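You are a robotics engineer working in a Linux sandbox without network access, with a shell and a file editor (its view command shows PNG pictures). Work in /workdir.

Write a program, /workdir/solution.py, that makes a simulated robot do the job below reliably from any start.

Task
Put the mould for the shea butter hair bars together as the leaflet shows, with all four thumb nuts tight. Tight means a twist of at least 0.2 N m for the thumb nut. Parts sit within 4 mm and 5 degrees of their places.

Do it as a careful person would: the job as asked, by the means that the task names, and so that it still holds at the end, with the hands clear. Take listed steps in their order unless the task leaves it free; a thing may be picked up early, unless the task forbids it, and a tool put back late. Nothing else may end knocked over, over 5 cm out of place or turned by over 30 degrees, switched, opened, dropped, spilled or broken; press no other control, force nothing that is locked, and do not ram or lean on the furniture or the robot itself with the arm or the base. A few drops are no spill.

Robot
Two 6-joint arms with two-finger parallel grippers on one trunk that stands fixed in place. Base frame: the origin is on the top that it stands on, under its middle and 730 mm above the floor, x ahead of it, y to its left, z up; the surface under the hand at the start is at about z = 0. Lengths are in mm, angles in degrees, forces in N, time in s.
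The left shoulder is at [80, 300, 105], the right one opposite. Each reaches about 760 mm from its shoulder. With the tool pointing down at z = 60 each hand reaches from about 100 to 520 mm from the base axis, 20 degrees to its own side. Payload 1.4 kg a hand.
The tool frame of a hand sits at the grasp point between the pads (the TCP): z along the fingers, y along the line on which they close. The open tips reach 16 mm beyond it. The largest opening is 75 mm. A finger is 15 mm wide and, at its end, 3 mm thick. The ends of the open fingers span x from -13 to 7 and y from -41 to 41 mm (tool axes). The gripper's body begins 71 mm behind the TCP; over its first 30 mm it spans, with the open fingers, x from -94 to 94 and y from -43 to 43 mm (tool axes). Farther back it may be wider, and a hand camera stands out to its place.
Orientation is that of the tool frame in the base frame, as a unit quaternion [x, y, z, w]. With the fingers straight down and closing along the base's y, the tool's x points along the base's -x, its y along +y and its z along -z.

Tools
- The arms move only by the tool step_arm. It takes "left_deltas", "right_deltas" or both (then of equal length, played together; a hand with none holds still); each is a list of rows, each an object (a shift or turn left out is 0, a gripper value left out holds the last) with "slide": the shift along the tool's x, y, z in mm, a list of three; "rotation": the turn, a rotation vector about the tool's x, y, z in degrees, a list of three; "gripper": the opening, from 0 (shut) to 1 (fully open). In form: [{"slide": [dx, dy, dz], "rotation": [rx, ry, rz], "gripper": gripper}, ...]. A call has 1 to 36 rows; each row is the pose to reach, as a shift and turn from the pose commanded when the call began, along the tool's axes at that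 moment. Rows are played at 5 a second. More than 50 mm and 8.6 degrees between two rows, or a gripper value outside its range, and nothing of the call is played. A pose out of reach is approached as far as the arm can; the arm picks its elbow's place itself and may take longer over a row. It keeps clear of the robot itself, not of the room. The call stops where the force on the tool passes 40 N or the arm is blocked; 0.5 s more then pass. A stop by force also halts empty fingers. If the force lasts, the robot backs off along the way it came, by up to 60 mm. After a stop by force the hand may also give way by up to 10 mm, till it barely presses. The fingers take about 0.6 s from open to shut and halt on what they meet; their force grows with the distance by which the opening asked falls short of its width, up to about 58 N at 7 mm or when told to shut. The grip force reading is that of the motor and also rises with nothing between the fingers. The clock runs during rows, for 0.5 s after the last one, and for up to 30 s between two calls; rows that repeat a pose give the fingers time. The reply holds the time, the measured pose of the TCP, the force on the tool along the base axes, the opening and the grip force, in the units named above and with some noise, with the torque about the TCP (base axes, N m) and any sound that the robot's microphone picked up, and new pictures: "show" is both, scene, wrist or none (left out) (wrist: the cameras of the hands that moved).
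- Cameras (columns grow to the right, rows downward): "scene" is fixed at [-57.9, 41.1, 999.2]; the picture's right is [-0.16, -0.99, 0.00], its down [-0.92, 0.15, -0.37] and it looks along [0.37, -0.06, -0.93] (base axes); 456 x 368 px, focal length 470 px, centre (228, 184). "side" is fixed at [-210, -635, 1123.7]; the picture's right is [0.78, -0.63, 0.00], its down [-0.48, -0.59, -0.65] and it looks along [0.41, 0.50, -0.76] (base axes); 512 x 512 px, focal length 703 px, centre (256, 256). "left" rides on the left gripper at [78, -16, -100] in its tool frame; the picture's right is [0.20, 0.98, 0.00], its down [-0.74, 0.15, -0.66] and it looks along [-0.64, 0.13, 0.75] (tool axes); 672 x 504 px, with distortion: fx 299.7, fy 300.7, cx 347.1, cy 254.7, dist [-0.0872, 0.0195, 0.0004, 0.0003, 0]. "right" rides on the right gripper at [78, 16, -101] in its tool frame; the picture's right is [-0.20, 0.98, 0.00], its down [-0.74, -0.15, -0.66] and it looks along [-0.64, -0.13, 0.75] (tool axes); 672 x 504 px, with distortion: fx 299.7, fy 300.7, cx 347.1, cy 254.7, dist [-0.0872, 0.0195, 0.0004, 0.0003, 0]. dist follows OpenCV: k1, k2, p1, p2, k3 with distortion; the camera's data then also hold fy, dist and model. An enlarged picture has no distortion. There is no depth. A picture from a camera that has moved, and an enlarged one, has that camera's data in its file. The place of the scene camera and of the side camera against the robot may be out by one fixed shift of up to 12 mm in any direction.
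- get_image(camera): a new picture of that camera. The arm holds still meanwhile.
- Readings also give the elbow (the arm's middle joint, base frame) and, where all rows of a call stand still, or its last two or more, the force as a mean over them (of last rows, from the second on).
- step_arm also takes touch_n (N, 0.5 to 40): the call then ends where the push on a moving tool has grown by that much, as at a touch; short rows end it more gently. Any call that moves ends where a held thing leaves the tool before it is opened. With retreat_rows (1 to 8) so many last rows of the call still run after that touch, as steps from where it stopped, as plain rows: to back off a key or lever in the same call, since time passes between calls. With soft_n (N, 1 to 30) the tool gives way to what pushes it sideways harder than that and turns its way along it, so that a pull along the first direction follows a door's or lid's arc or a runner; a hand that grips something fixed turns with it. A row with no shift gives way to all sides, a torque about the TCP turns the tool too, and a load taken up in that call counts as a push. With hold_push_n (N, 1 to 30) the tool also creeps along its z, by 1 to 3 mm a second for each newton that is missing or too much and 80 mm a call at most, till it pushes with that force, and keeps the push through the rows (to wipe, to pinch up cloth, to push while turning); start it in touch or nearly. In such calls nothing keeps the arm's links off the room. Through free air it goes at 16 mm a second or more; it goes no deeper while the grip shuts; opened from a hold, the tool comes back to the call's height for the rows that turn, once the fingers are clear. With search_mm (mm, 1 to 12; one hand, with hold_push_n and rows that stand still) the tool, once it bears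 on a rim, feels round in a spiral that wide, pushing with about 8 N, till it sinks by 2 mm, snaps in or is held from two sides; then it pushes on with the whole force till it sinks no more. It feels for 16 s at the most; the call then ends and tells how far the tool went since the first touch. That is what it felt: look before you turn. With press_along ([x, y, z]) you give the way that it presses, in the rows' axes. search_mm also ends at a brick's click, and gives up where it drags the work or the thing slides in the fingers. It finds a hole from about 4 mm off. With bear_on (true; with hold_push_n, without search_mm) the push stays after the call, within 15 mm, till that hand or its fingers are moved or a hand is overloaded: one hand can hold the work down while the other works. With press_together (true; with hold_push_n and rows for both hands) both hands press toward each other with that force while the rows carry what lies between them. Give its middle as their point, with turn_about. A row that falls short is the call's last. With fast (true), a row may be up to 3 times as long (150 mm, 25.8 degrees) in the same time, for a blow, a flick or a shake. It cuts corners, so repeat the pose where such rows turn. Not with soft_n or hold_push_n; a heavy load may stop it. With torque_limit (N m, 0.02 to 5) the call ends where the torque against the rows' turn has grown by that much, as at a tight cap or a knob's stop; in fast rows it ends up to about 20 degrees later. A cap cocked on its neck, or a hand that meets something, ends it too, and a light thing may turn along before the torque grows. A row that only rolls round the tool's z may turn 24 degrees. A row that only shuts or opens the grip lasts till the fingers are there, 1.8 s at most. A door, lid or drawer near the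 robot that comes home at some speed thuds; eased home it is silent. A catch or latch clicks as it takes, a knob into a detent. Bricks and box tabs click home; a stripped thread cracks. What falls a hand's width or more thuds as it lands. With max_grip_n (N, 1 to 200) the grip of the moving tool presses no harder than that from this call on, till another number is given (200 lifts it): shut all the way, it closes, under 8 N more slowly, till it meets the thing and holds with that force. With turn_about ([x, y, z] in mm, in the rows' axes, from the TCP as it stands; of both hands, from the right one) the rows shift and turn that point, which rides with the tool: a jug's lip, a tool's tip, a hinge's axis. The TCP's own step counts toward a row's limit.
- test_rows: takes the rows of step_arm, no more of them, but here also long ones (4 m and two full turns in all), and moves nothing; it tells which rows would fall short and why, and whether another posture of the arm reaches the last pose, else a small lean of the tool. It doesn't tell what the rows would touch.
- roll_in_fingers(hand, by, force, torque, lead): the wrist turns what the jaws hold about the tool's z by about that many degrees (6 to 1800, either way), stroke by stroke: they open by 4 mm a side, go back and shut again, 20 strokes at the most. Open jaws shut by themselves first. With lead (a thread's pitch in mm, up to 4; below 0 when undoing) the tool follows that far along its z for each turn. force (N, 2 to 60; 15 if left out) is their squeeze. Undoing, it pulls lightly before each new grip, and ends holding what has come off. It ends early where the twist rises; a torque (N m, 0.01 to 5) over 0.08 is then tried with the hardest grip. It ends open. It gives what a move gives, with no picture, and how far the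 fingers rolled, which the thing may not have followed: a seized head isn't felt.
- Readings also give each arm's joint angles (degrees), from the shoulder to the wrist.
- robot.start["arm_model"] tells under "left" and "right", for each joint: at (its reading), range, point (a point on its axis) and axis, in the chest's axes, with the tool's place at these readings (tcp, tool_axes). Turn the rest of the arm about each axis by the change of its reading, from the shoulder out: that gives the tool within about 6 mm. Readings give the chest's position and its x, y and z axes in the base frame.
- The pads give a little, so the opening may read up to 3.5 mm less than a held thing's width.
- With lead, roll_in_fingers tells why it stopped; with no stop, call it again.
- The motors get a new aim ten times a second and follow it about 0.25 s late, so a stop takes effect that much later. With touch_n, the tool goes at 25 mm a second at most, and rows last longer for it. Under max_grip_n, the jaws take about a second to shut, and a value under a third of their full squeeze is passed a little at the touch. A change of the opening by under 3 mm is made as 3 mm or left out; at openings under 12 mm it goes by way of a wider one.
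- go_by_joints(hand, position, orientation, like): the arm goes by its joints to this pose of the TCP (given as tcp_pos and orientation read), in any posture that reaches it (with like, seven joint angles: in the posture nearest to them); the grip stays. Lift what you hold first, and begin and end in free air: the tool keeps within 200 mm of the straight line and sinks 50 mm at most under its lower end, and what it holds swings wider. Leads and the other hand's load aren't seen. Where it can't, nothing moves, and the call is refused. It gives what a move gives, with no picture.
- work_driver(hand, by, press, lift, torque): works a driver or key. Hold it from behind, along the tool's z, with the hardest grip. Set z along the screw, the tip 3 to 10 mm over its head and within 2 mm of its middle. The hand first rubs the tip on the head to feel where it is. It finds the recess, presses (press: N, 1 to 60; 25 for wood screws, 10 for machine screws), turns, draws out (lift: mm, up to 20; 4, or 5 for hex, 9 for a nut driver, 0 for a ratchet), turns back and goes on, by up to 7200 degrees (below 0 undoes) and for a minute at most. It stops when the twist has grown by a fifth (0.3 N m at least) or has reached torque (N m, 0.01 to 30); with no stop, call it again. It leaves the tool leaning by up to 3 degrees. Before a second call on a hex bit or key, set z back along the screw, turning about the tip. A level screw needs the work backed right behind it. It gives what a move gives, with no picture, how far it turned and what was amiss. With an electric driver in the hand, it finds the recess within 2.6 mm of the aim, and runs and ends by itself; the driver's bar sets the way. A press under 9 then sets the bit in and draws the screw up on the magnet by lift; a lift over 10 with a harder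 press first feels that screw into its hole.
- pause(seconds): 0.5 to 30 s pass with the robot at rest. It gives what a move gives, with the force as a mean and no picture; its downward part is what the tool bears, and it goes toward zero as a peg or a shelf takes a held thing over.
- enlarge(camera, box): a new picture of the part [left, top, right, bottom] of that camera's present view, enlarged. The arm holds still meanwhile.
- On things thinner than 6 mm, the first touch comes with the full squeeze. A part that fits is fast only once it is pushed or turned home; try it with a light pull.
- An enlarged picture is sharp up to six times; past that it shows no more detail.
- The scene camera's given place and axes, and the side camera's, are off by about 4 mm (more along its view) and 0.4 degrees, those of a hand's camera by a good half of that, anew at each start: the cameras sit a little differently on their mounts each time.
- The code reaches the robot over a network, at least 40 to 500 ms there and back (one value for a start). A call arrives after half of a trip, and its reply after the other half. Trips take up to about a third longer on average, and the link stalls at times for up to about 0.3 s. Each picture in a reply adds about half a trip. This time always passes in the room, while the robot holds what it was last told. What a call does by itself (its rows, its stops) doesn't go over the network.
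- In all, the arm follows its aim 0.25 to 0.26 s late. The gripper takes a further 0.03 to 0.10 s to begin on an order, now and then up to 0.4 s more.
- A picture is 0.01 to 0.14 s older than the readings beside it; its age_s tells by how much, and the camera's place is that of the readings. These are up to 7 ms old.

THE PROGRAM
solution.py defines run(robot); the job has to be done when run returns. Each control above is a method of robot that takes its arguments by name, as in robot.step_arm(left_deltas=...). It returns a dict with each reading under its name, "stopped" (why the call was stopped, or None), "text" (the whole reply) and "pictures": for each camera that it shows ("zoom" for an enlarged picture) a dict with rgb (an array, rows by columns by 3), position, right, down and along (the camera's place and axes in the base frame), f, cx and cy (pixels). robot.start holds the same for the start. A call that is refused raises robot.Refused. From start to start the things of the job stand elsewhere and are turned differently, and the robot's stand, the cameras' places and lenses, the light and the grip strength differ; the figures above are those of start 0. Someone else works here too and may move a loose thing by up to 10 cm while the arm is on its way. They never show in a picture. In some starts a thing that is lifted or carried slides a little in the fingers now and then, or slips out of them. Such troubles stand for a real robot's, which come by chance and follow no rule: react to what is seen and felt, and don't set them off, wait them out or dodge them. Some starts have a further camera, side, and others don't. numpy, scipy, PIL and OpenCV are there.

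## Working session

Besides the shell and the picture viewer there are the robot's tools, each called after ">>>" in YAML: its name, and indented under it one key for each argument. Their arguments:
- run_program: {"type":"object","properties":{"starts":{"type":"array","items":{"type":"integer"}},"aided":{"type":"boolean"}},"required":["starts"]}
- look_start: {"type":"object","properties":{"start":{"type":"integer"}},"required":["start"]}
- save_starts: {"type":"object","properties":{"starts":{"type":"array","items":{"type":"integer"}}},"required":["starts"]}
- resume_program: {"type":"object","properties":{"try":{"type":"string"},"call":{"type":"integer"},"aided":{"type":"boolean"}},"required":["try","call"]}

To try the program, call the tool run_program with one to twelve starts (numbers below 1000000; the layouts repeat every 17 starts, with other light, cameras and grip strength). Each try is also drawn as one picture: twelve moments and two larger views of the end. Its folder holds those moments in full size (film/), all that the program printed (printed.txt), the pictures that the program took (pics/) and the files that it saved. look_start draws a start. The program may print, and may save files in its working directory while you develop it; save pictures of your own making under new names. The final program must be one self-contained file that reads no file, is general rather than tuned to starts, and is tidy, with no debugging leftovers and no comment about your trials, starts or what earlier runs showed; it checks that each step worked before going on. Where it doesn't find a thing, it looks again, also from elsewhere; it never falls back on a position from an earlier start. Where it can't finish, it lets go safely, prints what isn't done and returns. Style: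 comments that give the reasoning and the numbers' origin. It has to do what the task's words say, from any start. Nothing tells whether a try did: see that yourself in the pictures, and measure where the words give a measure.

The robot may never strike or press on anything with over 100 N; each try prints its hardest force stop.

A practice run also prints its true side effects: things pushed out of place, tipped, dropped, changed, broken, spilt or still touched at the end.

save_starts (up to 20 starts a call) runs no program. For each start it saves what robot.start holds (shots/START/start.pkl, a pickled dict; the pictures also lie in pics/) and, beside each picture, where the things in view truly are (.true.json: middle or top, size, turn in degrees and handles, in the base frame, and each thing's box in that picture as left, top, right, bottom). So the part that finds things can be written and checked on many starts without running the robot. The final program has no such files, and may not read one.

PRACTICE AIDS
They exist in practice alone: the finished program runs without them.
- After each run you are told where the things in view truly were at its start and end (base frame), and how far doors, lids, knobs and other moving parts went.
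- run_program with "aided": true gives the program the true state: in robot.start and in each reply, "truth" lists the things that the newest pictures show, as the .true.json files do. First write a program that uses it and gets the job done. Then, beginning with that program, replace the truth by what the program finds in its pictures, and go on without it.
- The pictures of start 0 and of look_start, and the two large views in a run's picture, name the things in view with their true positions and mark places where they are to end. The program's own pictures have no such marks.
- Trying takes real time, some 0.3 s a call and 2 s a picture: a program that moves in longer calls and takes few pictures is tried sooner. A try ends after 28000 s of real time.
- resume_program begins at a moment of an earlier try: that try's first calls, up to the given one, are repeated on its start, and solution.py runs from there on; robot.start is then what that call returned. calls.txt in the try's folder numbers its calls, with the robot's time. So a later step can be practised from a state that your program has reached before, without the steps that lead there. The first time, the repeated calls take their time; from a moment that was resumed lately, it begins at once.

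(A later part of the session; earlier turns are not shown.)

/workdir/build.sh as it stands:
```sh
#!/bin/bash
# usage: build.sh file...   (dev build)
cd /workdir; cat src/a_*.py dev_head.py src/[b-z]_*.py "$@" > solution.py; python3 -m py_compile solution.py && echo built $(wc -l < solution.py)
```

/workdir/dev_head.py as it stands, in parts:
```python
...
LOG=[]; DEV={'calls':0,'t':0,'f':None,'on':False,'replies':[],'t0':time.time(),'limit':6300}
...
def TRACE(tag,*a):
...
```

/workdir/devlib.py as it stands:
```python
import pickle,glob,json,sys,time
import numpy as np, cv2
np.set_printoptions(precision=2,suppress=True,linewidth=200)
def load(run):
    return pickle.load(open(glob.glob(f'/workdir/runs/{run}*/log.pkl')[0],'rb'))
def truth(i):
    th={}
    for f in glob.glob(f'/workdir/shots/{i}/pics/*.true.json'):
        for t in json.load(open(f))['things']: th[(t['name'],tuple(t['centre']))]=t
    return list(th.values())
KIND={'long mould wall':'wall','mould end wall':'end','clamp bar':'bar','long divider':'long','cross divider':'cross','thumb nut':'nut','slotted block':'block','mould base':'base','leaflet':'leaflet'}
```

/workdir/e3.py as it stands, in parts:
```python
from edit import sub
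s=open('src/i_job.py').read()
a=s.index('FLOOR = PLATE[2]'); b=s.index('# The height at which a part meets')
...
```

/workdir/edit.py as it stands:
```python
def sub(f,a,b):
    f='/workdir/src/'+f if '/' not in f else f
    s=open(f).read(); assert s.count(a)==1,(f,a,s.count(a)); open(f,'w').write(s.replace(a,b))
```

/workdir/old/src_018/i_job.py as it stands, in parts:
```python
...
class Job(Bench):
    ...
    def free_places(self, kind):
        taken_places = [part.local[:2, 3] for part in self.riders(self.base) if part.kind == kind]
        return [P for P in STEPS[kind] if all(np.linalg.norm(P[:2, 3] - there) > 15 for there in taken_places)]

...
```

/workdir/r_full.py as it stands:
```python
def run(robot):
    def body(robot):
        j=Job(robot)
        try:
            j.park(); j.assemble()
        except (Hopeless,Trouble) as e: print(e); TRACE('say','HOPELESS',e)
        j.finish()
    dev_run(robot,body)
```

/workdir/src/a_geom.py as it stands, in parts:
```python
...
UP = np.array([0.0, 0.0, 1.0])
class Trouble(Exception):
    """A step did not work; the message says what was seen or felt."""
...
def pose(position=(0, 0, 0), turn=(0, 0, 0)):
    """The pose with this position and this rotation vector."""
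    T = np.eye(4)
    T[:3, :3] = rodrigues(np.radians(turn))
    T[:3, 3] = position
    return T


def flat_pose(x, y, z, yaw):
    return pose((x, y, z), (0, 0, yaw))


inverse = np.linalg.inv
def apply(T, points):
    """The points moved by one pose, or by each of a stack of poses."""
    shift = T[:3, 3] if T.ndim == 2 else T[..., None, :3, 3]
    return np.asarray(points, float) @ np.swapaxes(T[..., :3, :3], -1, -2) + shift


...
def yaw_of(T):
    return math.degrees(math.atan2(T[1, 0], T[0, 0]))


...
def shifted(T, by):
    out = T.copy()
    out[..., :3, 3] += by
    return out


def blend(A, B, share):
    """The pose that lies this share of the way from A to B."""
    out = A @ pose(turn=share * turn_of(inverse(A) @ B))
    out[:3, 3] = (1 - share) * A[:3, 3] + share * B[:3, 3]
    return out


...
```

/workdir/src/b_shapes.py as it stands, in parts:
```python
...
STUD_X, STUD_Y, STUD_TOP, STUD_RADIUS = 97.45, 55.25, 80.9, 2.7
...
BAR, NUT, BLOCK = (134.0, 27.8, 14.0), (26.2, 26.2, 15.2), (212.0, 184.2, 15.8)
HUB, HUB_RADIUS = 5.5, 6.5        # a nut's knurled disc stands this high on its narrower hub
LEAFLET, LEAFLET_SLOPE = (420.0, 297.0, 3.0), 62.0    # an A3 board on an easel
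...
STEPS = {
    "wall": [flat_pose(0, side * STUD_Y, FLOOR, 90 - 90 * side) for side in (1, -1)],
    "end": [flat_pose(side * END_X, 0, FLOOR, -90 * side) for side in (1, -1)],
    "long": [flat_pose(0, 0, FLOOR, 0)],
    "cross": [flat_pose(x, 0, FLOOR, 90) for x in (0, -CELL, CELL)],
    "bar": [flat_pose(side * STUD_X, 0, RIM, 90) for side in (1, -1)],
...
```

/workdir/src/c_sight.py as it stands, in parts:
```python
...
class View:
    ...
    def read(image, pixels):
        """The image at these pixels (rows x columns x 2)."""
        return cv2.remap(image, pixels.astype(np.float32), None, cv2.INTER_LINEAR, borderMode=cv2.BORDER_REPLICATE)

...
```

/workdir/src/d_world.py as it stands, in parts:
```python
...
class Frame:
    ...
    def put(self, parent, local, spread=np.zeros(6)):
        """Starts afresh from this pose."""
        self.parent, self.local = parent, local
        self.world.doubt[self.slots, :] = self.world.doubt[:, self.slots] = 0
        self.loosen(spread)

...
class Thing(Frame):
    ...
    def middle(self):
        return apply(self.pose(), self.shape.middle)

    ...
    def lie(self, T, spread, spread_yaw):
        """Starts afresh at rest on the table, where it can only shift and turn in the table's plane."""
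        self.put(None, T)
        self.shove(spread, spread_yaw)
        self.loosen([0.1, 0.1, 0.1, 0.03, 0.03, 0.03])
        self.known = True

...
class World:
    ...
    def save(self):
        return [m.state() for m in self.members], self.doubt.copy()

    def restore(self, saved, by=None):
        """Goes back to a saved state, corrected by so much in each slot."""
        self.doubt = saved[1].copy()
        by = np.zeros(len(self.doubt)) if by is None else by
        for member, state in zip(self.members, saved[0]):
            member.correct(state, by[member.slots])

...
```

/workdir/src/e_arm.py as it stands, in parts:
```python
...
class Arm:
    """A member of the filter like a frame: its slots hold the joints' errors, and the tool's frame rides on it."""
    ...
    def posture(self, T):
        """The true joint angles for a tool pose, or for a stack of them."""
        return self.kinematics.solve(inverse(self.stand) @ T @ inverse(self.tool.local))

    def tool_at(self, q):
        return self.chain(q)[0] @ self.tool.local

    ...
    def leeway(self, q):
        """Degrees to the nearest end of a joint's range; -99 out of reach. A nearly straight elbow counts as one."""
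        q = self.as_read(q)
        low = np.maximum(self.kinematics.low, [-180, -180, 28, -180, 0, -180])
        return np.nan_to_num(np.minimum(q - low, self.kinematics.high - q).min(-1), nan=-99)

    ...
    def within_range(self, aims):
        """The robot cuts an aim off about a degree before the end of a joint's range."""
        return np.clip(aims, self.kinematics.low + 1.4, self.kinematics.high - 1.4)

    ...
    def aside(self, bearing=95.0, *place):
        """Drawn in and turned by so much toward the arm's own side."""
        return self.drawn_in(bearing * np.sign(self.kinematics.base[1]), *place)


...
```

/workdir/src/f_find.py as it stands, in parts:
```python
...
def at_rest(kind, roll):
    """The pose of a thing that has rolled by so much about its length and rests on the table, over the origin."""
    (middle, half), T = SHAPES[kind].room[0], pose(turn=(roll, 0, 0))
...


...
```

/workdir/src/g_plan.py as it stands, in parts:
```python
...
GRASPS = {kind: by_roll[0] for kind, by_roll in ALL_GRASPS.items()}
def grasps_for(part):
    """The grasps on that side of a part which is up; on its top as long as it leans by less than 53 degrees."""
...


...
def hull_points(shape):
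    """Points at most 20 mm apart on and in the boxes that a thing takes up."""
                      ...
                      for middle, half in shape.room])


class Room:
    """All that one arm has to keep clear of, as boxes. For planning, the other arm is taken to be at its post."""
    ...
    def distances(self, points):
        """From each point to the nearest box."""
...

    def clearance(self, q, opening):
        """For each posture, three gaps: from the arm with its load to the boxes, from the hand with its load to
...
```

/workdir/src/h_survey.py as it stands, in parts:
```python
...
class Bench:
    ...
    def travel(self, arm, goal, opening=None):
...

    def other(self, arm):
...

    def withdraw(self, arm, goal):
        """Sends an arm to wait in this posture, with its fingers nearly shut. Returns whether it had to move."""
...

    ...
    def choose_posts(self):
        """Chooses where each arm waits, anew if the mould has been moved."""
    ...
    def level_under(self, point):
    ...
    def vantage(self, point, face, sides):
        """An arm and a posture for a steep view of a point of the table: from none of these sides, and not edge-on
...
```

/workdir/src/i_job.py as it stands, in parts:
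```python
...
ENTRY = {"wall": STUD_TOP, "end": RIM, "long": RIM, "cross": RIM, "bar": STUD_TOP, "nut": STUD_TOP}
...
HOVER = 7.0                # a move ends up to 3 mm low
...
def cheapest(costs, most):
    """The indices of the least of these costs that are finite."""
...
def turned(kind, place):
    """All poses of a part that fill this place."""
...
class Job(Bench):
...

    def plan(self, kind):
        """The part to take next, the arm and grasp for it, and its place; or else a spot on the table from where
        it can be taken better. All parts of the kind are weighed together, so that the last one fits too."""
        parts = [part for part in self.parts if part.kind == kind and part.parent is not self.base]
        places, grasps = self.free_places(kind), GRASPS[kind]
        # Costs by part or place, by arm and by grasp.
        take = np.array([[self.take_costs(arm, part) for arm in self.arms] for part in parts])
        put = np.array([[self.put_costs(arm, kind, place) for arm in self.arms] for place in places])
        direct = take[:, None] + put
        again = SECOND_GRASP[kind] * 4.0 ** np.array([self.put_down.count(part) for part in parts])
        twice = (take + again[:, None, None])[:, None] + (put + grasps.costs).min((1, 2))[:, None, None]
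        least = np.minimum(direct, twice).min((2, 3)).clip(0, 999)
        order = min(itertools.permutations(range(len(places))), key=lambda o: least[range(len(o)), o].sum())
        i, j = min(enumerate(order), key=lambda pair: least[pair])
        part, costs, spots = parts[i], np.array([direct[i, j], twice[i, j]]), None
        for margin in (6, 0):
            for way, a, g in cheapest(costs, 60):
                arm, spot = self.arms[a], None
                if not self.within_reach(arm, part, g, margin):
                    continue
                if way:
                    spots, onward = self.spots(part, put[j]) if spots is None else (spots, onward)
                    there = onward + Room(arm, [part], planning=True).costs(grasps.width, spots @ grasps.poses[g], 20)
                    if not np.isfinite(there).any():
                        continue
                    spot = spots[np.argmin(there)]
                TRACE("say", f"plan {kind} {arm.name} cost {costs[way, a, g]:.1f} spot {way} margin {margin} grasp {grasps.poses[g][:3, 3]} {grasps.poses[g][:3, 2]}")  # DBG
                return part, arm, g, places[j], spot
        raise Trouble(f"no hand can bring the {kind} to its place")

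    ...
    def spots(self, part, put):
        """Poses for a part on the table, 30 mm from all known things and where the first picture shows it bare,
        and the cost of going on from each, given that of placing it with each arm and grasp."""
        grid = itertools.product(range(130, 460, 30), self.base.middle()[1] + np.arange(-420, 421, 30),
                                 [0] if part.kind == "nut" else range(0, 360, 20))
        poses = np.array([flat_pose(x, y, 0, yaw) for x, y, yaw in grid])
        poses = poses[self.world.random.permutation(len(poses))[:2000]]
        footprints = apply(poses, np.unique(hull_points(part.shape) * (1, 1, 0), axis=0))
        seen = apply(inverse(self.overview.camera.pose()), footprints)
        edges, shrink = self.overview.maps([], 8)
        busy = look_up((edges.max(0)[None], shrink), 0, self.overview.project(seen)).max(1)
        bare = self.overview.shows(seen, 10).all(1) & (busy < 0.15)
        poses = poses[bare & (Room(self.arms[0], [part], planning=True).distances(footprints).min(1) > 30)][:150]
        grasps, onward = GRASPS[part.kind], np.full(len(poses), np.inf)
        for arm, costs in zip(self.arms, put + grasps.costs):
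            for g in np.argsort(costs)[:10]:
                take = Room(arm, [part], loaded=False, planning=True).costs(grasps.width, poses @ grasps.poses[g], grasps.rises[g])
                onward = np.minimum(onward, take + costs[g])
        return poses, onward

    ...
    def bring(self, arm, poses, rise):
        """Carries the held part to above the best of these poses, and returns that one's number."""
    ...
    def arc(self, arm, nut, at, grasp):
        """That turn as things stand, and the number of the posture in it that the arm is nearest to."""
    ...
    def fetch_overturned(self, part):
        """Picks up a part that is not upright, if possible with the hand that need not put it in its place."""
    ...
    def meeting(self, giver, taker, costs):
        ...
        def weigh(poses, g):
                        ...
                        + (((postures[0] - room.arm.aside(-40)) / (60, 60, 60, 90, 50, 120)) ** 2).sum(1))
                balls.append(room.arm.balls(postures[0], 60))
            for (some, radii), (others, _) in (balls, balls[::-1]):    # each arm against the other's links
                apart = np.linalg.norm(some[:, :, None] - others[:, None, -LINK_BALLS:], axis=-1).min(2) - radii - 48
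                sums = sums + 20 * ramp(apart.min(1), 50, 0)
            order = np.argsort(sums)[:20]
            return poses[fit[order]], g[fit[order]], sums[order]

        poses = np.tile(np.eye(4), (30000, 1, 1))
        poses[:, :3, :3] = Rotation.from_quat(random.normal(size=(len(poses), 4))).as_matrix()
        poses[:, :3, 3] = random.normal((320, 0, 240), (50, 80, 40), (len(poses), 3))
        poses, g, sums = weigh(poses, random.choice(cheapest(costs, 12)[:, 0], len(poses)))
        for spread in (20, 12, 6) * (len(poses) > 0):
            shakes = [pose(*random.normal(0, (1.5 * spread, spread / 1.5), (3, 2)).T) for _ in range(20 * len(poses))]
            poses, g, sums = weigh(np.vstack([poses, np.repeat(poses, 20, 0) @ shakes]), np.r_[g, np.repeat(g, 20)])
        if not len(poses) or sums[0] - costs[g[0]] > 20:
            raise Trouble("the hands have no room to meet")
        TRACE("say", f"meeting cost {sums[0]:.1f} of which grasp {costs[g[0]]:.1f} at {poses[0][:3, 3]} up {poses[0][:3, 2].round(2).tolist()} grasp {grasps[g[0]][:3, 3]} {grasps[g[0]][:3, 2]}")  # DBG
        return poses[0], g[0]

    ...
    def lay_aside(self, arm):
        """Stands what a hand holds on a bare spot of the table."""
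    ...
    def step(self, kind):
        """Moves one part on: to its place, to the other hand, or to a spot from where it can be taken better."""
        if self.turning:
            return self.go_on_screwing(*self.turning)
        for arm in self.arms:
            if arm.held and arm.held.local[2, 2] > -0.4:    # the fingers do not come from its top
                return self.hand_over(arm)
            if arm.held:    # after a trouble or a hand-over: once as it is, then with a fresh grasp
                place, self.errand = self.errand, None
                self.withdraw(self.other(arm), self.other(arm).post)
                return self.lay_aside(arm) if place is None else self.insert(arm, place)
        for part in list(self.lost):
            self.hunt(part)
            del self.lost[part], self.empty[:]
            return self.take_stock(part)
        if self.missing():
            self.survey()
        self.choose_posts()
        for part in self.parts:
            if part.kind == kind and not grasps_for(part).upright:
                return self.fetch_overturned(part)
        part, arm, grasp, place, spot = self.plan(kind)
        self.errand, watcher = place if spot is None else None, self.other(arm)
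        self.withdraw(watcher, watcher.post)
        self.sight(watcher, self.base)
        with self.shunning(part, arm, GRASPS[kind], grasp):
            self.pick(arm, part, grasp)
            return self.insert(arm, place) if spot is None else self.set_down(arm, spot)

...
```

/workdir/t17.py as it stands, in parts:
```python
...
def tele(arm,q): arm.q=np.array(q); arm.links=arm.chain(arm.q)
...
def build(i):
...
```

View /workdir/v/m2.png

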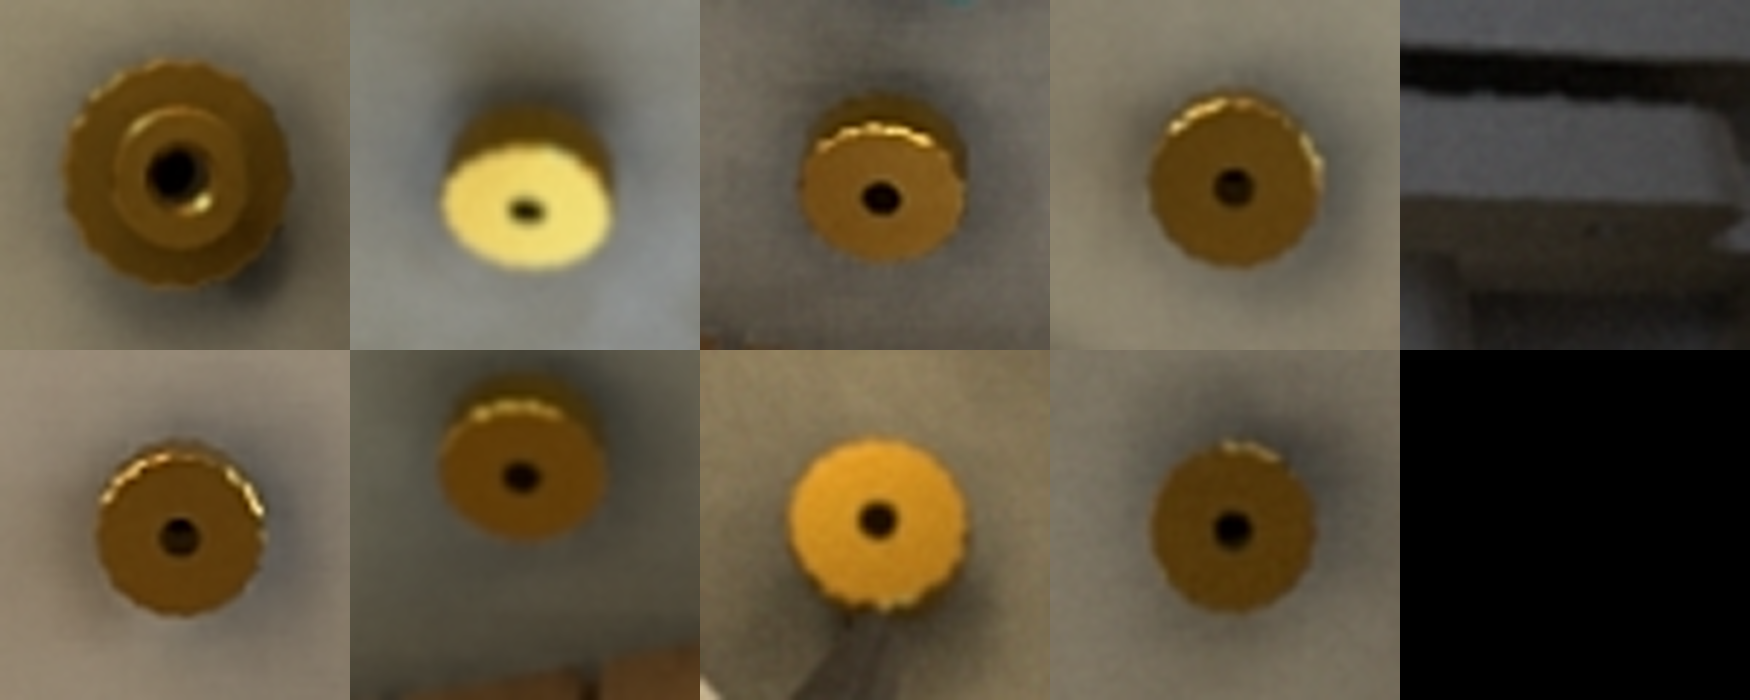

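```bash
cd /workdir; sed -i 's/HUB, HUB_RADIUS = 5.5, 6.5 /HUB, HUB_RADIUS = 5.5, 7.3 /' src/b_shapes.py; ./build.sh r_full.py; cat t17.py; cat replay.py
```

```text
built 2571
# offline planning check: moves are teleports. usage: t17.py seed layouts...
from devlib import *
import resource
exec(open('solution.py').read())
L=pickle.load(open('layouts.pkl','rb'))
class Fake:
    class Refused(Exception): pass
    def __init__(s,i): s.start=pickle.load(open(f'shots/{i}/start.pkl','rb'))
def tele(arm,q): arm.q=np.array(q); arm.links=arm.chain(arm.q)
def go(self,postures,step=0,opening=None,free=True):
    for q in postures: assert self.leeway(q)>-1,('leeway',self.leeway(q))
    tele(self,postures[-1]); self.opening=self.opening if opening is None else opening
Arm.go=go; Arm.allowed=lambda *a:True; Arm.regain=lambda s:None
seed=int(sys.argv[1]); rng=np.random.default_rng(seed)
def build(i):
    j=Job(Fake(i)); lay=L[i]
    for a in j.arms: tele(a,a.aside(140,400)); a.opening=14
    for l,T in zip(j.leaflets,[T for T in lay['leaflets'] if T[0,3]>300]): l.lie(T,1,1)
    j.base.lie(lay['base'],1,1); j.block.lie(lay['block'],1,1)
    for p in j.riders(j.block): p.known=True
    for k,T in lay['parts']: [p for p in j.parts if p.kind==k and not p.known][0].lie(T,1,1)
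    if seed:
        for t in [j.block]+[p for p in j.parts if p.parent is None]:
            old=t.local
            for _ in range(30):
                t.local=shifted(old,np.r_[rng.uniform(-70,70,2),0])@flat_pose(0,0,0,rng.normal()*20)
                m=t.middle()[:2]; r=min(np.linalg.norm(m-a.kinematics.base) for a in j.arms)
                if (t is j.block or 100<r<560) and Room(j.arms[0],t.family()).distances(apply(t.local,hull_points(t.shape))).min()>20: break
            else: t.local=old
    st=j.robot.start; v=View(st['pictures']['scene'],j.cameras['scene']); v.rgb[:]=100; v.smooth[:]=100; j.overview=v
    return j
for i in map(int,sys.argv[2:]):
    j=build(i); t0=time.time(); out=[]; j.choose_posts()
    for kind in STEPS:
        n=0
        while j.free_places(kind) and n<12:
            n+=1; LOG.clear()
            try:
                part,arm,g,place,spot=j.plan(kind); G=GRASPS[kind].poses[g]; cost=[x for x in LOG if x[0]=='say'][-1][1].split()[4]
                j.withdraw(j.other(arm),j.other(arm).post); T=part.pose()@G; op=Room(arm,[part]).opening_for(kind,T)
                j.travel(arm,Room(arm).column(shifted(T,GRASPS[kind].rises[g]*UP),op)[-1],op); tele(arm,arm.posture(shifted(T,16*UP))); arm.opening=part.shape.size[1]
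                part.put(arm.tool,inverse(G),np.ones(6)); arm.held=part
                lean=-round(math.degrees(math.asin(G[2,0]))); arc=''
                if spot is None:
                    opts=turned(kind,place)
                    if kind=='nut':
                        opts=j.arc(arm,part,shifted(place,(STUD_TOP-place[2,3])*UP),inverse(part.local))[0][:1]; opts[:,2,3]=place[2,3]
                    P=opts[j.bring(arm,j.base.pose()@opts,ENTRY[kind]-place[2,3]+HOVER)]
                    part.put(j.base,P,np.ones(6)); arm.held=None
                    if kind=='nut': arc='(%d)'%(2*len(j.arc(arm,part,part.local,NUT_GRASP)[0]))
                    tele(arm,arm.posture(part.pose()@G)); arm.opening=Room(arm,[part]).opening_for(kind,arm.tool.pose())
                else: j.bring(arm,[spot],20); part.lie(spot,1,1)
                arm.held=None
                out.append('%s%s%s:%s%s%s'%(kind[0],arm.name[0].upper(),'>' if spot is not None else '',cost,'/%d'%lean if lean else '',arc))
            except Trouble as e:
                out.append('!!!%s: %s'%(kind,e)); 
                for a in j.arms: a.held=None
                for p,P in zip([p for p in j.parts if p.kind==kind and p.parent is not j.base],j.free_places(kind)): p.put(j.base,P,np.ones(6))
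    print(i,'%.0fs %dMB'%(time.time()-t0,resource.getrusage(0).ru_maxrss/1024),' '.join(out),flush=True)
# offline replay of a recorded try with the current solution.py: python3 replay.py RUNDIR [last call]
from devlib import *
import os,re
from PIL import Image
class Diverged(BaseException): pass
class Fake:
    class Refused(Exception): pass
    def __init__(s,d,last=10**9):
        s.d=os.path.abspath(d); s.last=last; s.i=0
        s.replies=pickle.load(open(d+'/log.pkl','rb'))[1]
        n=int(d.rstrip('/').split('start')[1].split('_')[0]); 
        s.start=pickle.load(open(f'/workdir/shots/{n}/start.pkl','rb')) if os.path.exists(f'/workdir/shots/{n}/start.pkl') else None
        if os.path.exists(d+'/start.pkl'): s.start=pickle.load(open(d+'/start.pkl','rb')); s.start['pictures']={os.path.basename(f)[4:-5]:s.pic(f) for f in glob.glob(s.d+'/pics/000_*.json') if 'true' not in f}
        s.pics=sorted([f for f in glob.glob(s.d+'/pics/*.json') if not os.path.basename(f).startswith('000') and 'true' not in f],key=lambda f:int(os.path.basename(f).split('_')[0]))
    def pic(s,f):
        p=json.load(open(f)); p['rgb']=np.array(Image.open(f[:-5]+'.png').convert('RGB')); return p
    def __getattr__(s,name):
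        def call(**k):
            if s.i>=min(len(s.replies),s.last) or s.replies[s.i][0]!=name: raise Diverged(s.i,name)
            r=dict(s.replies[s.i][2])
            if name in('get_image','enlarge'):
                f=s.pics[sum(x[0] in('get_image','enlarge') for x in s.replies[:s.i])]; r['pictures']={os.path.basename(f).split('_')[1][:-5]:s.pic(f)}
            s.i+=1; return r
        return call
if __name__=='__main__':
    F=Fake(sys.argv[1],int(sys.argv[2]) if len(sys.argv)>2 else 10**9)
    exec(open('solution.py').read())
    os.makedirs('/tmp/rp',exist_ok=True); os.system('rm -f /tmp/rp/*'); os.chdir('/tmp/rp')
    DEV['keep']=[]
    try: run(F)
    except Diverged as e: print('diverged',e)
```

```bash
cd /workdir; sed -i 's/opening_for(kind,/opening_for(part.shape.size[1],/g' t17.py
cat > t25.py <<'E'
import sys
src=open('t17.py').read().split("for i in map(int,sys.argv[2:]):")[0]
exec(src)
def straight(self,T,step=0,opening=None,free=True):
    start=self.tool.pose(); q=self.posture(np.array([blend(start,T,s) for s in np.linspace(0,1,6)]))
    if np.isnan(q).any(): raise Trouble('straight out of reach')
    if self.leeway(q).min()<0: print('   straight leeway',self.leeway(q).min())
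    tele(self,q[-1])
Arm.straight=straight
def grip(self,opening,force=200,relax=False): self.opening=opening if opening else WIDTH[0]
Arm.grip=grip; WIDTH=[0]
Bench.look=lambda s,a:None; Bench.sight=lambda *a,**k:None
def reach(s,arm,part,grasp): arm.straight(part.pose()@grasp); WIDTH[0]=part.shape.size[1]; s.note=min(Room(arm,[part,s.other(arm)]).clearance(arm.q,40)[0],999)
Job.reach_across=reach
Arm.nudge=lambda s,by:tele(s,s.q+by)
for i in map(int,sys.argv[2:]):
    j=build(i); j.choose_posts()
    for kind in STEPS:
        for roll in ((180,) if kind=='nut' else (90,) if kind=='bar' else (90,270)):
            t0=time.time(); saved=j.world.save(); LOG.clear()
            for a in j.arms: tele(a,a.post); a.held=None; a.opening=14
            part=[p for p in j.parts if p.kind==kind][rng.integers(len(STEPS[kind]))]; T=part.pose()
            for tr in range(40):
                P=flat_pose(*(T[:2,3]+rng.normal(size=2)*(12+tr)),0,yaw_of(T)+rng.normal()*10)@at_rest(kind,roll)
                P=shifted(P,j.level_under(apply(P,part.shape.middle))*UP)
                if Room(j.arms[0],[part,j.block]).distances(apply(P,hull_points(part.shape))).min()>1: break
            part.lie(P,1,1); WIDTH[0]=grasps_for(part).width; msg=''
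            try:
                j.lost={part:P}; a,q,side=j.vantage(part.middle()*(1,1,0),P[:3,1],[]); j.travel(a,q,75); a,q,side2=j.vantage(part.middle()*(1,1,0),P[:3,1],[side]); j.withdraw(j.other(a),j.other(a).post); j.travel(a,q,75); j.lost={}
                msg+='views %.2f %.2f %.2f '%(side[2],side2[2],side@side2)
                j.step(kind); giver=[a for a in j.arms if a.held][0]; msg+='fetched(%s) '%giver.name[0]
                j.step(kind); taker=j.other(giver); assert taker.held is part and giver.held is None; msg+='handed errand %s '%(j.errand is not None)
                j.withdraw(giver,giver.post); msg+='withdrawn '
                if j.errand is None: j.lay_aside(taker); msg+='aside'
                else:
                    opts=turned(kind,j.errand)
                    if kind=='nut': opts=j.arc(taker,part,shifted(j.errand,(STUD_TOP-j.errand[2,3])*UP),inverse(part.local))[0][4:5]
                    j.bring(taker,j.base.pose()@opts,ENTRY[kind]-j.errand[2,3]+HOVER); msg+='brought'
            except (Trouble,Hopeless) as e: msg+='!!! '+str(e)
            costs=[l[1].split(' at ')[0].split(' grasp [')[0] for l in LOG if l[0]=='say' and l[1].startswith(('fetch','meeting'))]
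            print(i,kind,roll,'z%.0f'%part.pose()[2,3],msg,costs,'%.0fs'%(time.time()-t0),flush=True)
            j.world.restore(saved); j.shunned={}; j.put_down=[]
            for a in j.arms: a.held=None
        for p,P in zip([p for p in j.parts if p.kind==kind],STEPS[kind]): p.put(j.base,P,np.ones(6))
E
export OMP_NUM_THREADS=1 OPENBLAS_NUM_THREADS=1; (timeout 550 python3 t25.py 0 0 1 2 > a.txt 2>&1 &  timeout 550 python3 t25.py 0 3 4 5 > b.txt 2>&1; wait); cat a.txt b.txt | cut -c1-250
```

```text
0 wall 90 z111 views 0.91 0.91 0.76 fetched(l) handed errand True withdrawn brought ['fetch wall left cost 1.2', 'meeting cost 5.4 of which grasp 4.7'] 2s
0 wall 270 z111 views 0.91 0.82 0.66 fetched(l) handed errand True withdrawn brought ['fetch wall left cost 1.3', 'meeting cost 4.0 of which grasp 3.1'] 2s
0 end 90 z20 views 0.92 0.92 0.81 !!! no hand can take the end wall as it lies [] 0s
0 end 270 z20 views 0.92 0.92 0.76 !!! no hand can take the end wall as it lies [] 0s
0 long 90 z119 views 0.92 0.92 0.81 fetched(r) handed errand True withdrawn brought ['fetch long right cost 6.3', 'meeting cost 13.0 of which grasp 7.5'] 2s
0 long 270 z119 views 0.92 0.92 0.81 fetched(r) handed errand True withdrawn brought ['fetch long right cost 6.4', 'meeting cost 3.7 of which grasp 2.9'] 2s
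0 cross 90 z119 views 1.00 0.70 0.72 fetched(r) handed errand True withdrawn brought ['fetch cross right cost 10.8', 'meeting cost 6.7 of which grasp 3.9'] 1s
0 cross 270 z119 views 0.99 0.81 0.73 fetched(r) handed errand True withdrawn brought ['fetch cross right cost 10.7', 'meeting cost 5.4 of which grasp 4.6'] 1s
0 bar 90 z111 views 0.91 0.92 0.68 fetched(r) handed errand True withdrawn brought ['fetch bar right cost 3.6', 'meeting cost 13.6 of which grasp 12.4'] 1s
0 nut 180 z0 views 0.92 0.81 0.53 fetched(l) handed errand False withdrawn aside ['fetch nut left cost 2.7', 'meeting cost 23.2 of which grasp 19.5'] 3s
1 wall 90 z111 views 0.92 0.92 0.76 fetched(l) handed errand True withdrawn brought ['fetch wall left cost 3.1', 'meeting cost 10.7 of which grasp 9.7'] 1s
1 wall 270 z111 views 0.92 0.92 0.81 fetched(l) handed errand True withdrawn brought ['fetch wall left cost 4.6', 'meeting cost 13.8 of which grasp 12.7'] 2s
1 end 90 z119 views 0.92 0.92 0.71 fetched(r) handed errand True withdrawn brought ['fetch end right cost 9.2', 'meeting cost 3.8 of which grasp 2.9'] 1s
1 end 270 z20 views 0.92 0.92 0.71 !!! no hand can take the end wall as it lies [] 0s
1 long 90 z119 views 0.92 0.92 0.71 fetched(r) handed errand True withdrawn brought ['fetch long right cost 5.3', 'meeting cost 3.2 of which grasp 2.5'] 2s
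1 long 270 z119 views 0.92 0.92 0.71 fetched(r) handed errand True withdrawn brought ['fetch long right cost 5.3', 'meeting cost 7.3 of which grasp 5.4'] 1s
1 cross 90 z119 views 0.92 0.81 0.57 fetched(r) handed errand True withdrawn brought ['fetch cross right cost 10.3', 'meeting cost 3.7 of which grasp 2.8'] 1s
1 cross 270 z119 views 0.97 0.82 0.67 fetched(r) handed errand True withdrawn brought ['fetch cross right cost 10.1', 'meeting cost 7.7 of which grasp 5.0'] 1s
1 bar 90 z111 views 0.99 0.81 0.74 fetched(l) handed errand True withdrawn brought ['fetch bar left cost 4.6', 'meeting cost 10.4 of which grasp 9.7'] 1s
1 nut 180 z297 views 0.81 0.99 0.74 fetched(l) handed errand False withdrawn !!! there is no room for the thumb nut on the table ['fetch nut left cost 15.1', 'meeting cost 23.4 of which grasp 19.5'] 2s
2 wall 90 z0 views 0.97 0.57 0.65 fetched(l) handed errand False withdrawn aside ['fetch wall left cost 22.2', 'meeting cost 16.2 of which grasp 14.4'] 2s
2 wall 270 z0 views 0.71 0.57 0.70 fetched(l) handed errand False withdrawn aside ['fetch wall left cost 21.2', 'meeting cost 17.4 of which grasp 14.3'] 1s
2 end 90 z20 views 0.97 0.82 0.66 !!! no hand can take the end wall as it lies [] 0s
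2 end 270 z20 views 0.92 0.92 0.75 !!! no hand can take the end wall as it lies [] 0s
2 long 90 z119 views 0.97 0.81 0.71 fetched(r) handed errand True withdrawn brought ['fetch long right cost 6.5', 'meeting cost 3.2 of which grasp 2.6'] 2s
2 long 270 z119 views 0.92 0.92 0.71 fetched(r) handed errand True withdrawn brought ['fetch long right cost 6.3', 'meeting cost 7.6 of which grasp 5.3'] 1s
2 cross 90 z119 views 1.00 0.81 0.76 fetched(r) handed errand True withdrawn brought ['fetch cross right cost 10.8', 'meeting cost 4.5 of which grasp 3.9'] 1s
2 cross 270 z119 views 1.00 0.71 0.70 fetched(r) handed errand True withdrawn brought ['fetch cross right cost 10.5', 'meeting cost 7.1 of which grasp 4.5'] 1s
2 bar 90 z0 views 0.99 0.81 0.73 fetched(l) handed errand False withdrawn aside ['fetch bar left cost 16.0', 'meeting cost 22.7 of which grasp 20.6'] 2s
2 nut 180 z0 views 0.71 0.57 0.84 fetched(l) handed errand False withdrawn aside ['fetch nut left cost 21.5', 'meeting cost 21.2 of which grasp 18.4'] 3s
3 wall 90 z111 views 0.92 0.92 0.76 fetched(l) handed errand True withdrawn brought ['fetch wall left cost 1.7', 'meeting cost 3.7 of which grasp 3.2'] 2s
3 wall 270 z111 views 0.92 0.92 0.76 fetched(l) handed errand True withdrawn brought ['fetch wall left cost 2.0', 'meeting cost 7.1 of which grasp 5.5'] 1s
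3 end 90 z126 views 1.00 0.71 0.76 fetched(r) !!! the hands have no room to meet ['fetch end right cost 15.1'] 1s
3 end 270 z20 views 0.99 0.81 0.75 !!! no hand can take the end wall as it lies [] 0s
3 long 90 z151 views 0.97 0.71 0.70 fetched(r) handed errand True withdrawn brought ['fetch long right cost 6.7', 'meeting cost 4.5 of which grasp 3.8'] 1s
Traceback (most recent call last):
  File "/workdir/t25.py", line 33, in <module>
    j.withdraw(giver,giver.post); msg+='withdrawn '
    ~~~~~~~~~~^^^^^^^^^^^^^^^^^^
  File "<string>", line 1665, in withdraw
  File "<string>", line 1656, in travel
  File "<string>", line 11, in go
AssertionError: ('leeway', np.float64(-5.319265205103349))
```

```bash
cd /workdir; python3 - <<'E'
from edit import sub
sub('i_job.py','''        grid = itertools.product(range(130, 460, 30), self.base.middle()[1] + np.arange(-420, 421, 30),
                                 [0] if part.kind == "nut" else range(0, 360, 20))
''','''        grid = itertools.product(range(130, 460, 30), self.base.middle()[1] + np.arange(-420, 421, 30), range(0, 360, 20))
''')
sub('i_job.py','''        parts = [part for part in self.parts if part.kind == kind and part.parent is not self.base]
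        places, grasps = self.free_places(kind), GRASPS[kind]
''','''        kind = parts[0].kind
        places, grasps = self.free_places(kind), GRASPS[kind]
''')
sub('i_job.py','''    def plan(self, kind):
        """The part to take next, the arm and grasp for it, and its place; or else a spot on the table from where
        it can be taken better. All parts of the kind are weighed together, so that the last one fits too."""''','''    def plan(self, parts):
        """Which of these like parts to take next, the arm and grasp for it, and its place; or else a spot on the table
        from where it can be taken better. All are weighed together, so that the last one fits too."""''')
sub('i_job.py','''        order = min(itertools.permutations(range(len(places))), key=''','''        order = min(itertools.permutations(range(len(places)), len(parts)), key=''')
sub('i_job.py','''        for part in self.parts:
            if part.kind == kind and not grasps_for(part).upright:
                return self.fetch_overturned(part)
        part, arm, grasp, place, spot = self.plan(kind)
''','''        parts = [part for part in self.parts if part.kind == kind and part.parent is not self.base]
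        upright = [part for part in parts if grasps_for(part).upright]
        if not upright:    # one that has fallen over comes last, when its fellows are out of the fingers' way
            return self.fetch_overturned(parts[0])
        part, arm, grasp, place, spot = self.plan(upright)
''')
E
./build.sh r_full.py
sed -i 's/j.plan(kind)/j.plan([p for p in j.parts if p.kind==kind and p.parent is not j.base])/; s/assert self.leeway(q)>-1/assert self.leeway(q)>-15/' t17.py
python3 - <<'E'
s=open('/workdir/t25.py').read()
s=s.replace("T=part.pose()\n","T=part.pose()\n            for p,P in zip([p for p in j.parts if p.kind==kind and p is not part],np.array(STEPS[kind])[rng.permutation(len(STEPS[kind]))]): p.put(j.base,P,np.ones(6))\n")
open('/workdir/t25.py','w').write(s)
E
export OMP_NUM_THREADS=1 OPENBLAS_NUM_THREADS=1; (timeout 550 python3 t25.py 0 0 1 2 6 7 8 12 13 > a.txt 2>&1 &  timeout 550 python3 t25.py 0 3 4 5 9 10 11 14 15 16 > b.txt 2>&1; wait); cat a.txt b.txt | wc -l; cat a.txt b.txt | grep -v "brought\|aside" | cut -c1-250
```

```text
built 2571
170
1 wall 90 z130 views 0.92 0.92 0.76 fetched(l) !!! the hands have no room to meet ['fetch wall left cost 4.2'] 1s
1 end 90 z20 views 0.92 0.92 0.71 !!! no hand can take the end wall as it lies [] 0s
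1 cross 270 z2 views 0.92 0.81 0.57 !!! no hand can take the cross divider as it lies [] 0s
2 wall 270 z131 views 0.92 0.81 0.64 fetched(l) !!! the hands have no room to meet ['fetch wall left cost 15.7'] 1s
2 cross 90 z2 views 0.92 0.81 0.57 !!! no hand can take the cross divider as it lies [] 0s
2 bar 90 z224 views 0.92 0.92 0.81 fetched(l) handed errand False withdrawn !!! there is no room for the clamp bar on the table ['fetch bar left cost 17.7', 'meeting cost 18.2 of which grasp 14.7'] 2s
6 wall 270 z132 views 0.92 0.81 0.65 fetched(l) !!! the hands have no room to meet ['fetch wall left cost 1.2'] 1s
6 end 270 z20 views 0.99 0.81 0.74 !!! no hand can take the end wall as it lies [] 0s
8 wall 270 z131 views 0.91 0.82 0.66 fetched(l) !!! the hands have no room to meet ['fetch wall left cost 4.2'] 1s
12 end 270 z126 views 0.92 0.92 0.69 fetched(r) !!! the hands have no room to meet ['fetch end right cost 8.2'] 1s
13 wall 270 z291 views 0.92 0.92 0.76 fetched(l) handed errand False withdrawn !!! there is no room for the long wall on the table ['fetch wall left cost 5.2', 'meeting cost 15.3 of which grasp 14.6'] 2s
3 wall 270 z130 views 0.92 0.92 0.76 fetched(l) !!! the hands have no room to meet ['fetch wall left cost 1.1'] 1s
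3 end 270 z20 views 0.99 0.71 0.64 !!! no hand can take the end wall as it lies [] 0s
4 wall 270 z131 views 0.92 0.81 0.66 fetched(l) !!! the hands have no room to meet ['fetch wall left cost 2.9'] 1s
4 cross 270 z2 views 0.92 0.81 0.74 !!! no hand can take the cross divider as it lies [] 0s
5 bar 90 z14 !!! a part has gone out of reach [] 0s
9 wall 270 z10 !!! a part has gone out of reach [] 0s
9 end 270 z20 views 0.92 0.92 0.71 !!! no hand can take the end wall as it lies [] 0s
10 wall 90 z131 views 0.92 0.81 0.66 fetched(l) !!! the hands have no room to meet ['fetch wall left cost 1.6'] 1s
10 wall 270 z131 views 1.00 0.71 0.70 fetched(l) !!! the hands have no room to meet ['fetch wall left cost 0.8'] 1s
10 end 270 z20 views 1.00 0.70 0.73 !!! no hand can take the end wall as it lies [] 0s
10 bar 90 z14 !!! a part has gone out of reach [] 0s
11 wall 90 z133 views 0.92 0.92 0.82 fetched(l) !!! the hands have no room to meet ['fetch wall left cost 2.8'] 1s
11 end 270 z126 views 0.99 0.81 0.75 fetched(r) !!! the hands have no room to meet ['fetch end right cost 9.2'] 1s
11 long 270 z2 views 0.97 0.71 0.65 !!! no hand can take the long divider as it lies [] 0s
14 wall 270 z131 views 0.97 0.81 0.72 fetched(l) !!! the hands have no room to meet ['fetch wall left cost 1.8'] 1s
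14 long 90 z2 views 0.92 0.92 0.81 !!! no hand can take the long divider as it lies [] 0s
15 end 90 z126 views 0.92 0.92 0.81 fetched(r) !!! the hands have no room to meet ['fetch end right cost 8.1'] 1s
16 wall 270 z130 views 0.92 0.81 0.73 fetched(l) !!! the hands have no room to meet ['fetch wall left cost 16.3'] 1s
16 cross 90 z2 views 0.92 0.82 0.53 !!! no hand can take the cross divider as it lies [] 0s
```

```bash
cd /workdir; python3 - <<'E'
from edit import sub
sub('i_job.py','''        poses = np.tile(np.eye(4), (30000, 1, 1))
        poses[:, :3, :3] = Rotation.from_quat(random.normal(size=(len(poses), 4))).as_matrix()
        poses[:, :3, 3] = random.normal((320, 0, 240), (50, 80, 40), (len(poses), 3))
        poses, g, sums = weigh(poses, random.choice(cheapest(costs, 12)[:, 0], len(poses)))
        for spread in (20, 12, 6) * (len(poses) > 0):
''','''        poses = giver.tool_at(giver.within_range(random.normal(giver.aside(-40), (20, 20, 20, 50, 40, 80), (20000, 6)))) @ part.local
        poses[:, :3, 3] = random.normal((320, 0, 240), (60, 80, 50), (len(poses), 3))
        poses, g, sums = weigh(poses, random.choice(cheapest(costs, 60)[:, 0], len(poses)))
        TRACE("say", f"meeting first {sums}")  # DBG
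        for spread in (20, 20, 12, 6) * (len(poses) > 0):
''')
E
./build.sh r_full.py
export OMP_NUM_THREADS=1 OPENBLAS_NUM_THREADS=1; (timeout 550 python3 t25.py 0 0 1 2 6 7 8 12 13 > a.txt 2>&1 &  timeout 550 python3 t25.py 0 3 4 5 9 10 11 14 15 16 > b.txt 2>&1; wait); cat a.txt b.txt | wc -l; cat a.txt b.txt | grep -v "brought\|aside\|no hand" | cut -c1-250;  cat a.txt | head -12 | cut -c1-300
```

```text
built 2571
170
13 wall 270 z291 views 0.92 0.92 0.76 fetched(l) handed errand False withdrawn !!! there is no room for the long wall on the table ['fetch wall left cost 5.2', 'meeting first [15.9 16.  16.1 16.1 16.2 16.2 16.2 16.3 16.4 16.6 16.7 16.7 16.9 16.9 17. 
5 bar 90 z14 !!! a part has gone out of reach [] 0s
9 wall 270 z10 !!! a part has gone out of reach [] 0s
10 bar 90 z14 !!! a part has gone out of reach [] 0s
11 wall 90 z172 views 0.92 0.92 0.82 fetched(l) handed errand False withdrawn !!! there is no room for the long wall on the table ['fetch wall left cost 2.8', 'meeting first [19.5 21.7 22.6 23.1 26.1 26.4 40.6 43.6 43.9 45.1 46.5 52.8 59.6 61.2]', 'm
0 wall 90 z111 views 0.91 0.91 0.76 fetched(l) handed errand True withdrawn brought ['fetch wall left cost 1.6', 'meeting first [19.1 25.5 27.8 28.8 30.7 38.1 39.8 40.6 41.9 43.  45.5 47.6]', 'meeting cost 13.1 of which grasp 8.5'] 2s
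0 wall 270 z0 views 1.00 0.81 0.77 fetched(l) handed errand False withdrawn aside ['fetch wall left cost 0.9', 'meeting first [16.  16.  16.1 16.5 16.7 16.9 16.9 16.9 17.2 17.2 17.4 17.5 17.6 17.6 17.6 17.6 17.9 17.9 18.  18.1]', 'meeting cost 15.3 of which grasp 14.6'] 2s
0 end 90 z164 views 0.92 0.81 0.68 fetched(r) handed errand True withdrawn brought ['fetch end right cost 10.0', 'meeting first [16.9 24.6 24.6 32.3 36.2 37.  40.  77. ]', 'meeting cost 11.2 of which grasp 9.7'] 1s
0 end 270 z0 views 0.97 0.70 0.65 fetched(r) handed errand False withdrawn aside ['fetch end right cost 10.0', 'meeting first [18.5 19.  22.2 28.2 29.6 31.1 43.4 43.7]', 'meeting cost 17.7 of which grasp 15.8'] 1s
0 long 90 z118 views 0.92 0.92 0.81 fetched(r) handed errand True withdrawn brought ['fetch long right cost 6.3', 'meeting first [ 5.5  8.8 11.8 25.6 25.6 26.4 27.7]', 'meeting cost 5.1 of which grasp 2.5'] 1s
0 long 270 z119 views 0.92 0.92 0.76 fetched(r) handed errand True withdrawn brought ['fetch long right cost 6.5', 'meeting first [4.1 4.2 5.3 5.5 5.6 5.7 5.8 5.9 6.6 6.7 7.  7.  7.1 7.2 7.3 7.5 7.5 7.6 7.7 7.7]', 'meeting cost 3.6 of which grasp 2.9'] 1s
0 cross 90 z119 views 1.00 0.70 0.74 fetched(r) handed errand True withdrawn brought ['fetch cross right cost 11.4', 'meeting first [ 8.6  9.7  9.9 10.  10.  10.1 10.3 10.4 10.4 10.7 10.8 11.  11.  11.2 11.2 11.3 11.4 11.5 11.7 11.7]', 'meeting cost 8.2 of which grasp 7.3'] 2s
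0 cross 270 z119 views 1.00 0.70 0.74 fetched(r) handed errand True withdrawn brought ['fetch cross right cost 10.7', 'meeting first [5.2 6.2 6.4 6.8 6.9 7.  7.  7.1 7.2 7.9 8.  8.  8.1 8.1 8.4 8.4 8.6 8.8 8.9 9.1]', 'meeting cost 4.3 of which grasp 3.6'] 2s
0 bar 90 z0 views 0.92 0.81 0.53 fetched(l) handed errand False withdrawn aside ['fetch bar left cost 4.7', 'meeting first [18.3 18.8 19.  19.  19.1 19.2 19.3 19.3 19.3 19.4 19.5 19.5 19.5 19.6 19.7 19.7 19.7 19.9 19.9 20. ]', 'meeting cost 18.2 of which grasp 17.6'] 2s
0 nut 180 z0 views 0.92 0.81 0.53 fetched(l) handed errand False withdrawn aside ['fetch nut left cost 3.1', 'meeting first [24.3 24.8 25.1 26.  27.9 28.8 31.1 32.2 34.7 36.  36.8 38.2 39.6 52.4 57.9 69.  86.6]', 'meeting cost 23.7 of which grasp 20.7'] 2s
1 wall 90 z0 views 0.92 0.92 0.76 fetched(l) handed errand False withdrawn aside ['fetch wall left cost 4.2', 'meeting first [19.4 21.6 22.9 23.1 23.4 24.5 25.3 25.7 26.  26.1 27.3 29.6 30.2 31.4 38.2 41.9 42.  60.2 94.6]', 'meeting cost 18.8 of which grasp 17.1'] 2s
1 wall 270 z0 views 0.92 0.92 0.81 fetched(l) handed errand False withdrawn aside ['fetch wall left cost 6.1', 'meeting first [13.8 14.1 14.3 14.8 15.4 15.4 15.4 15.7 15.7 15.8 15.8 15.8 15.8 15.9 15.9 16.  16.1 16.2 16.3 16.4]', 'meeting cost 13.3 of which grasp 12.6'] 2s
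```

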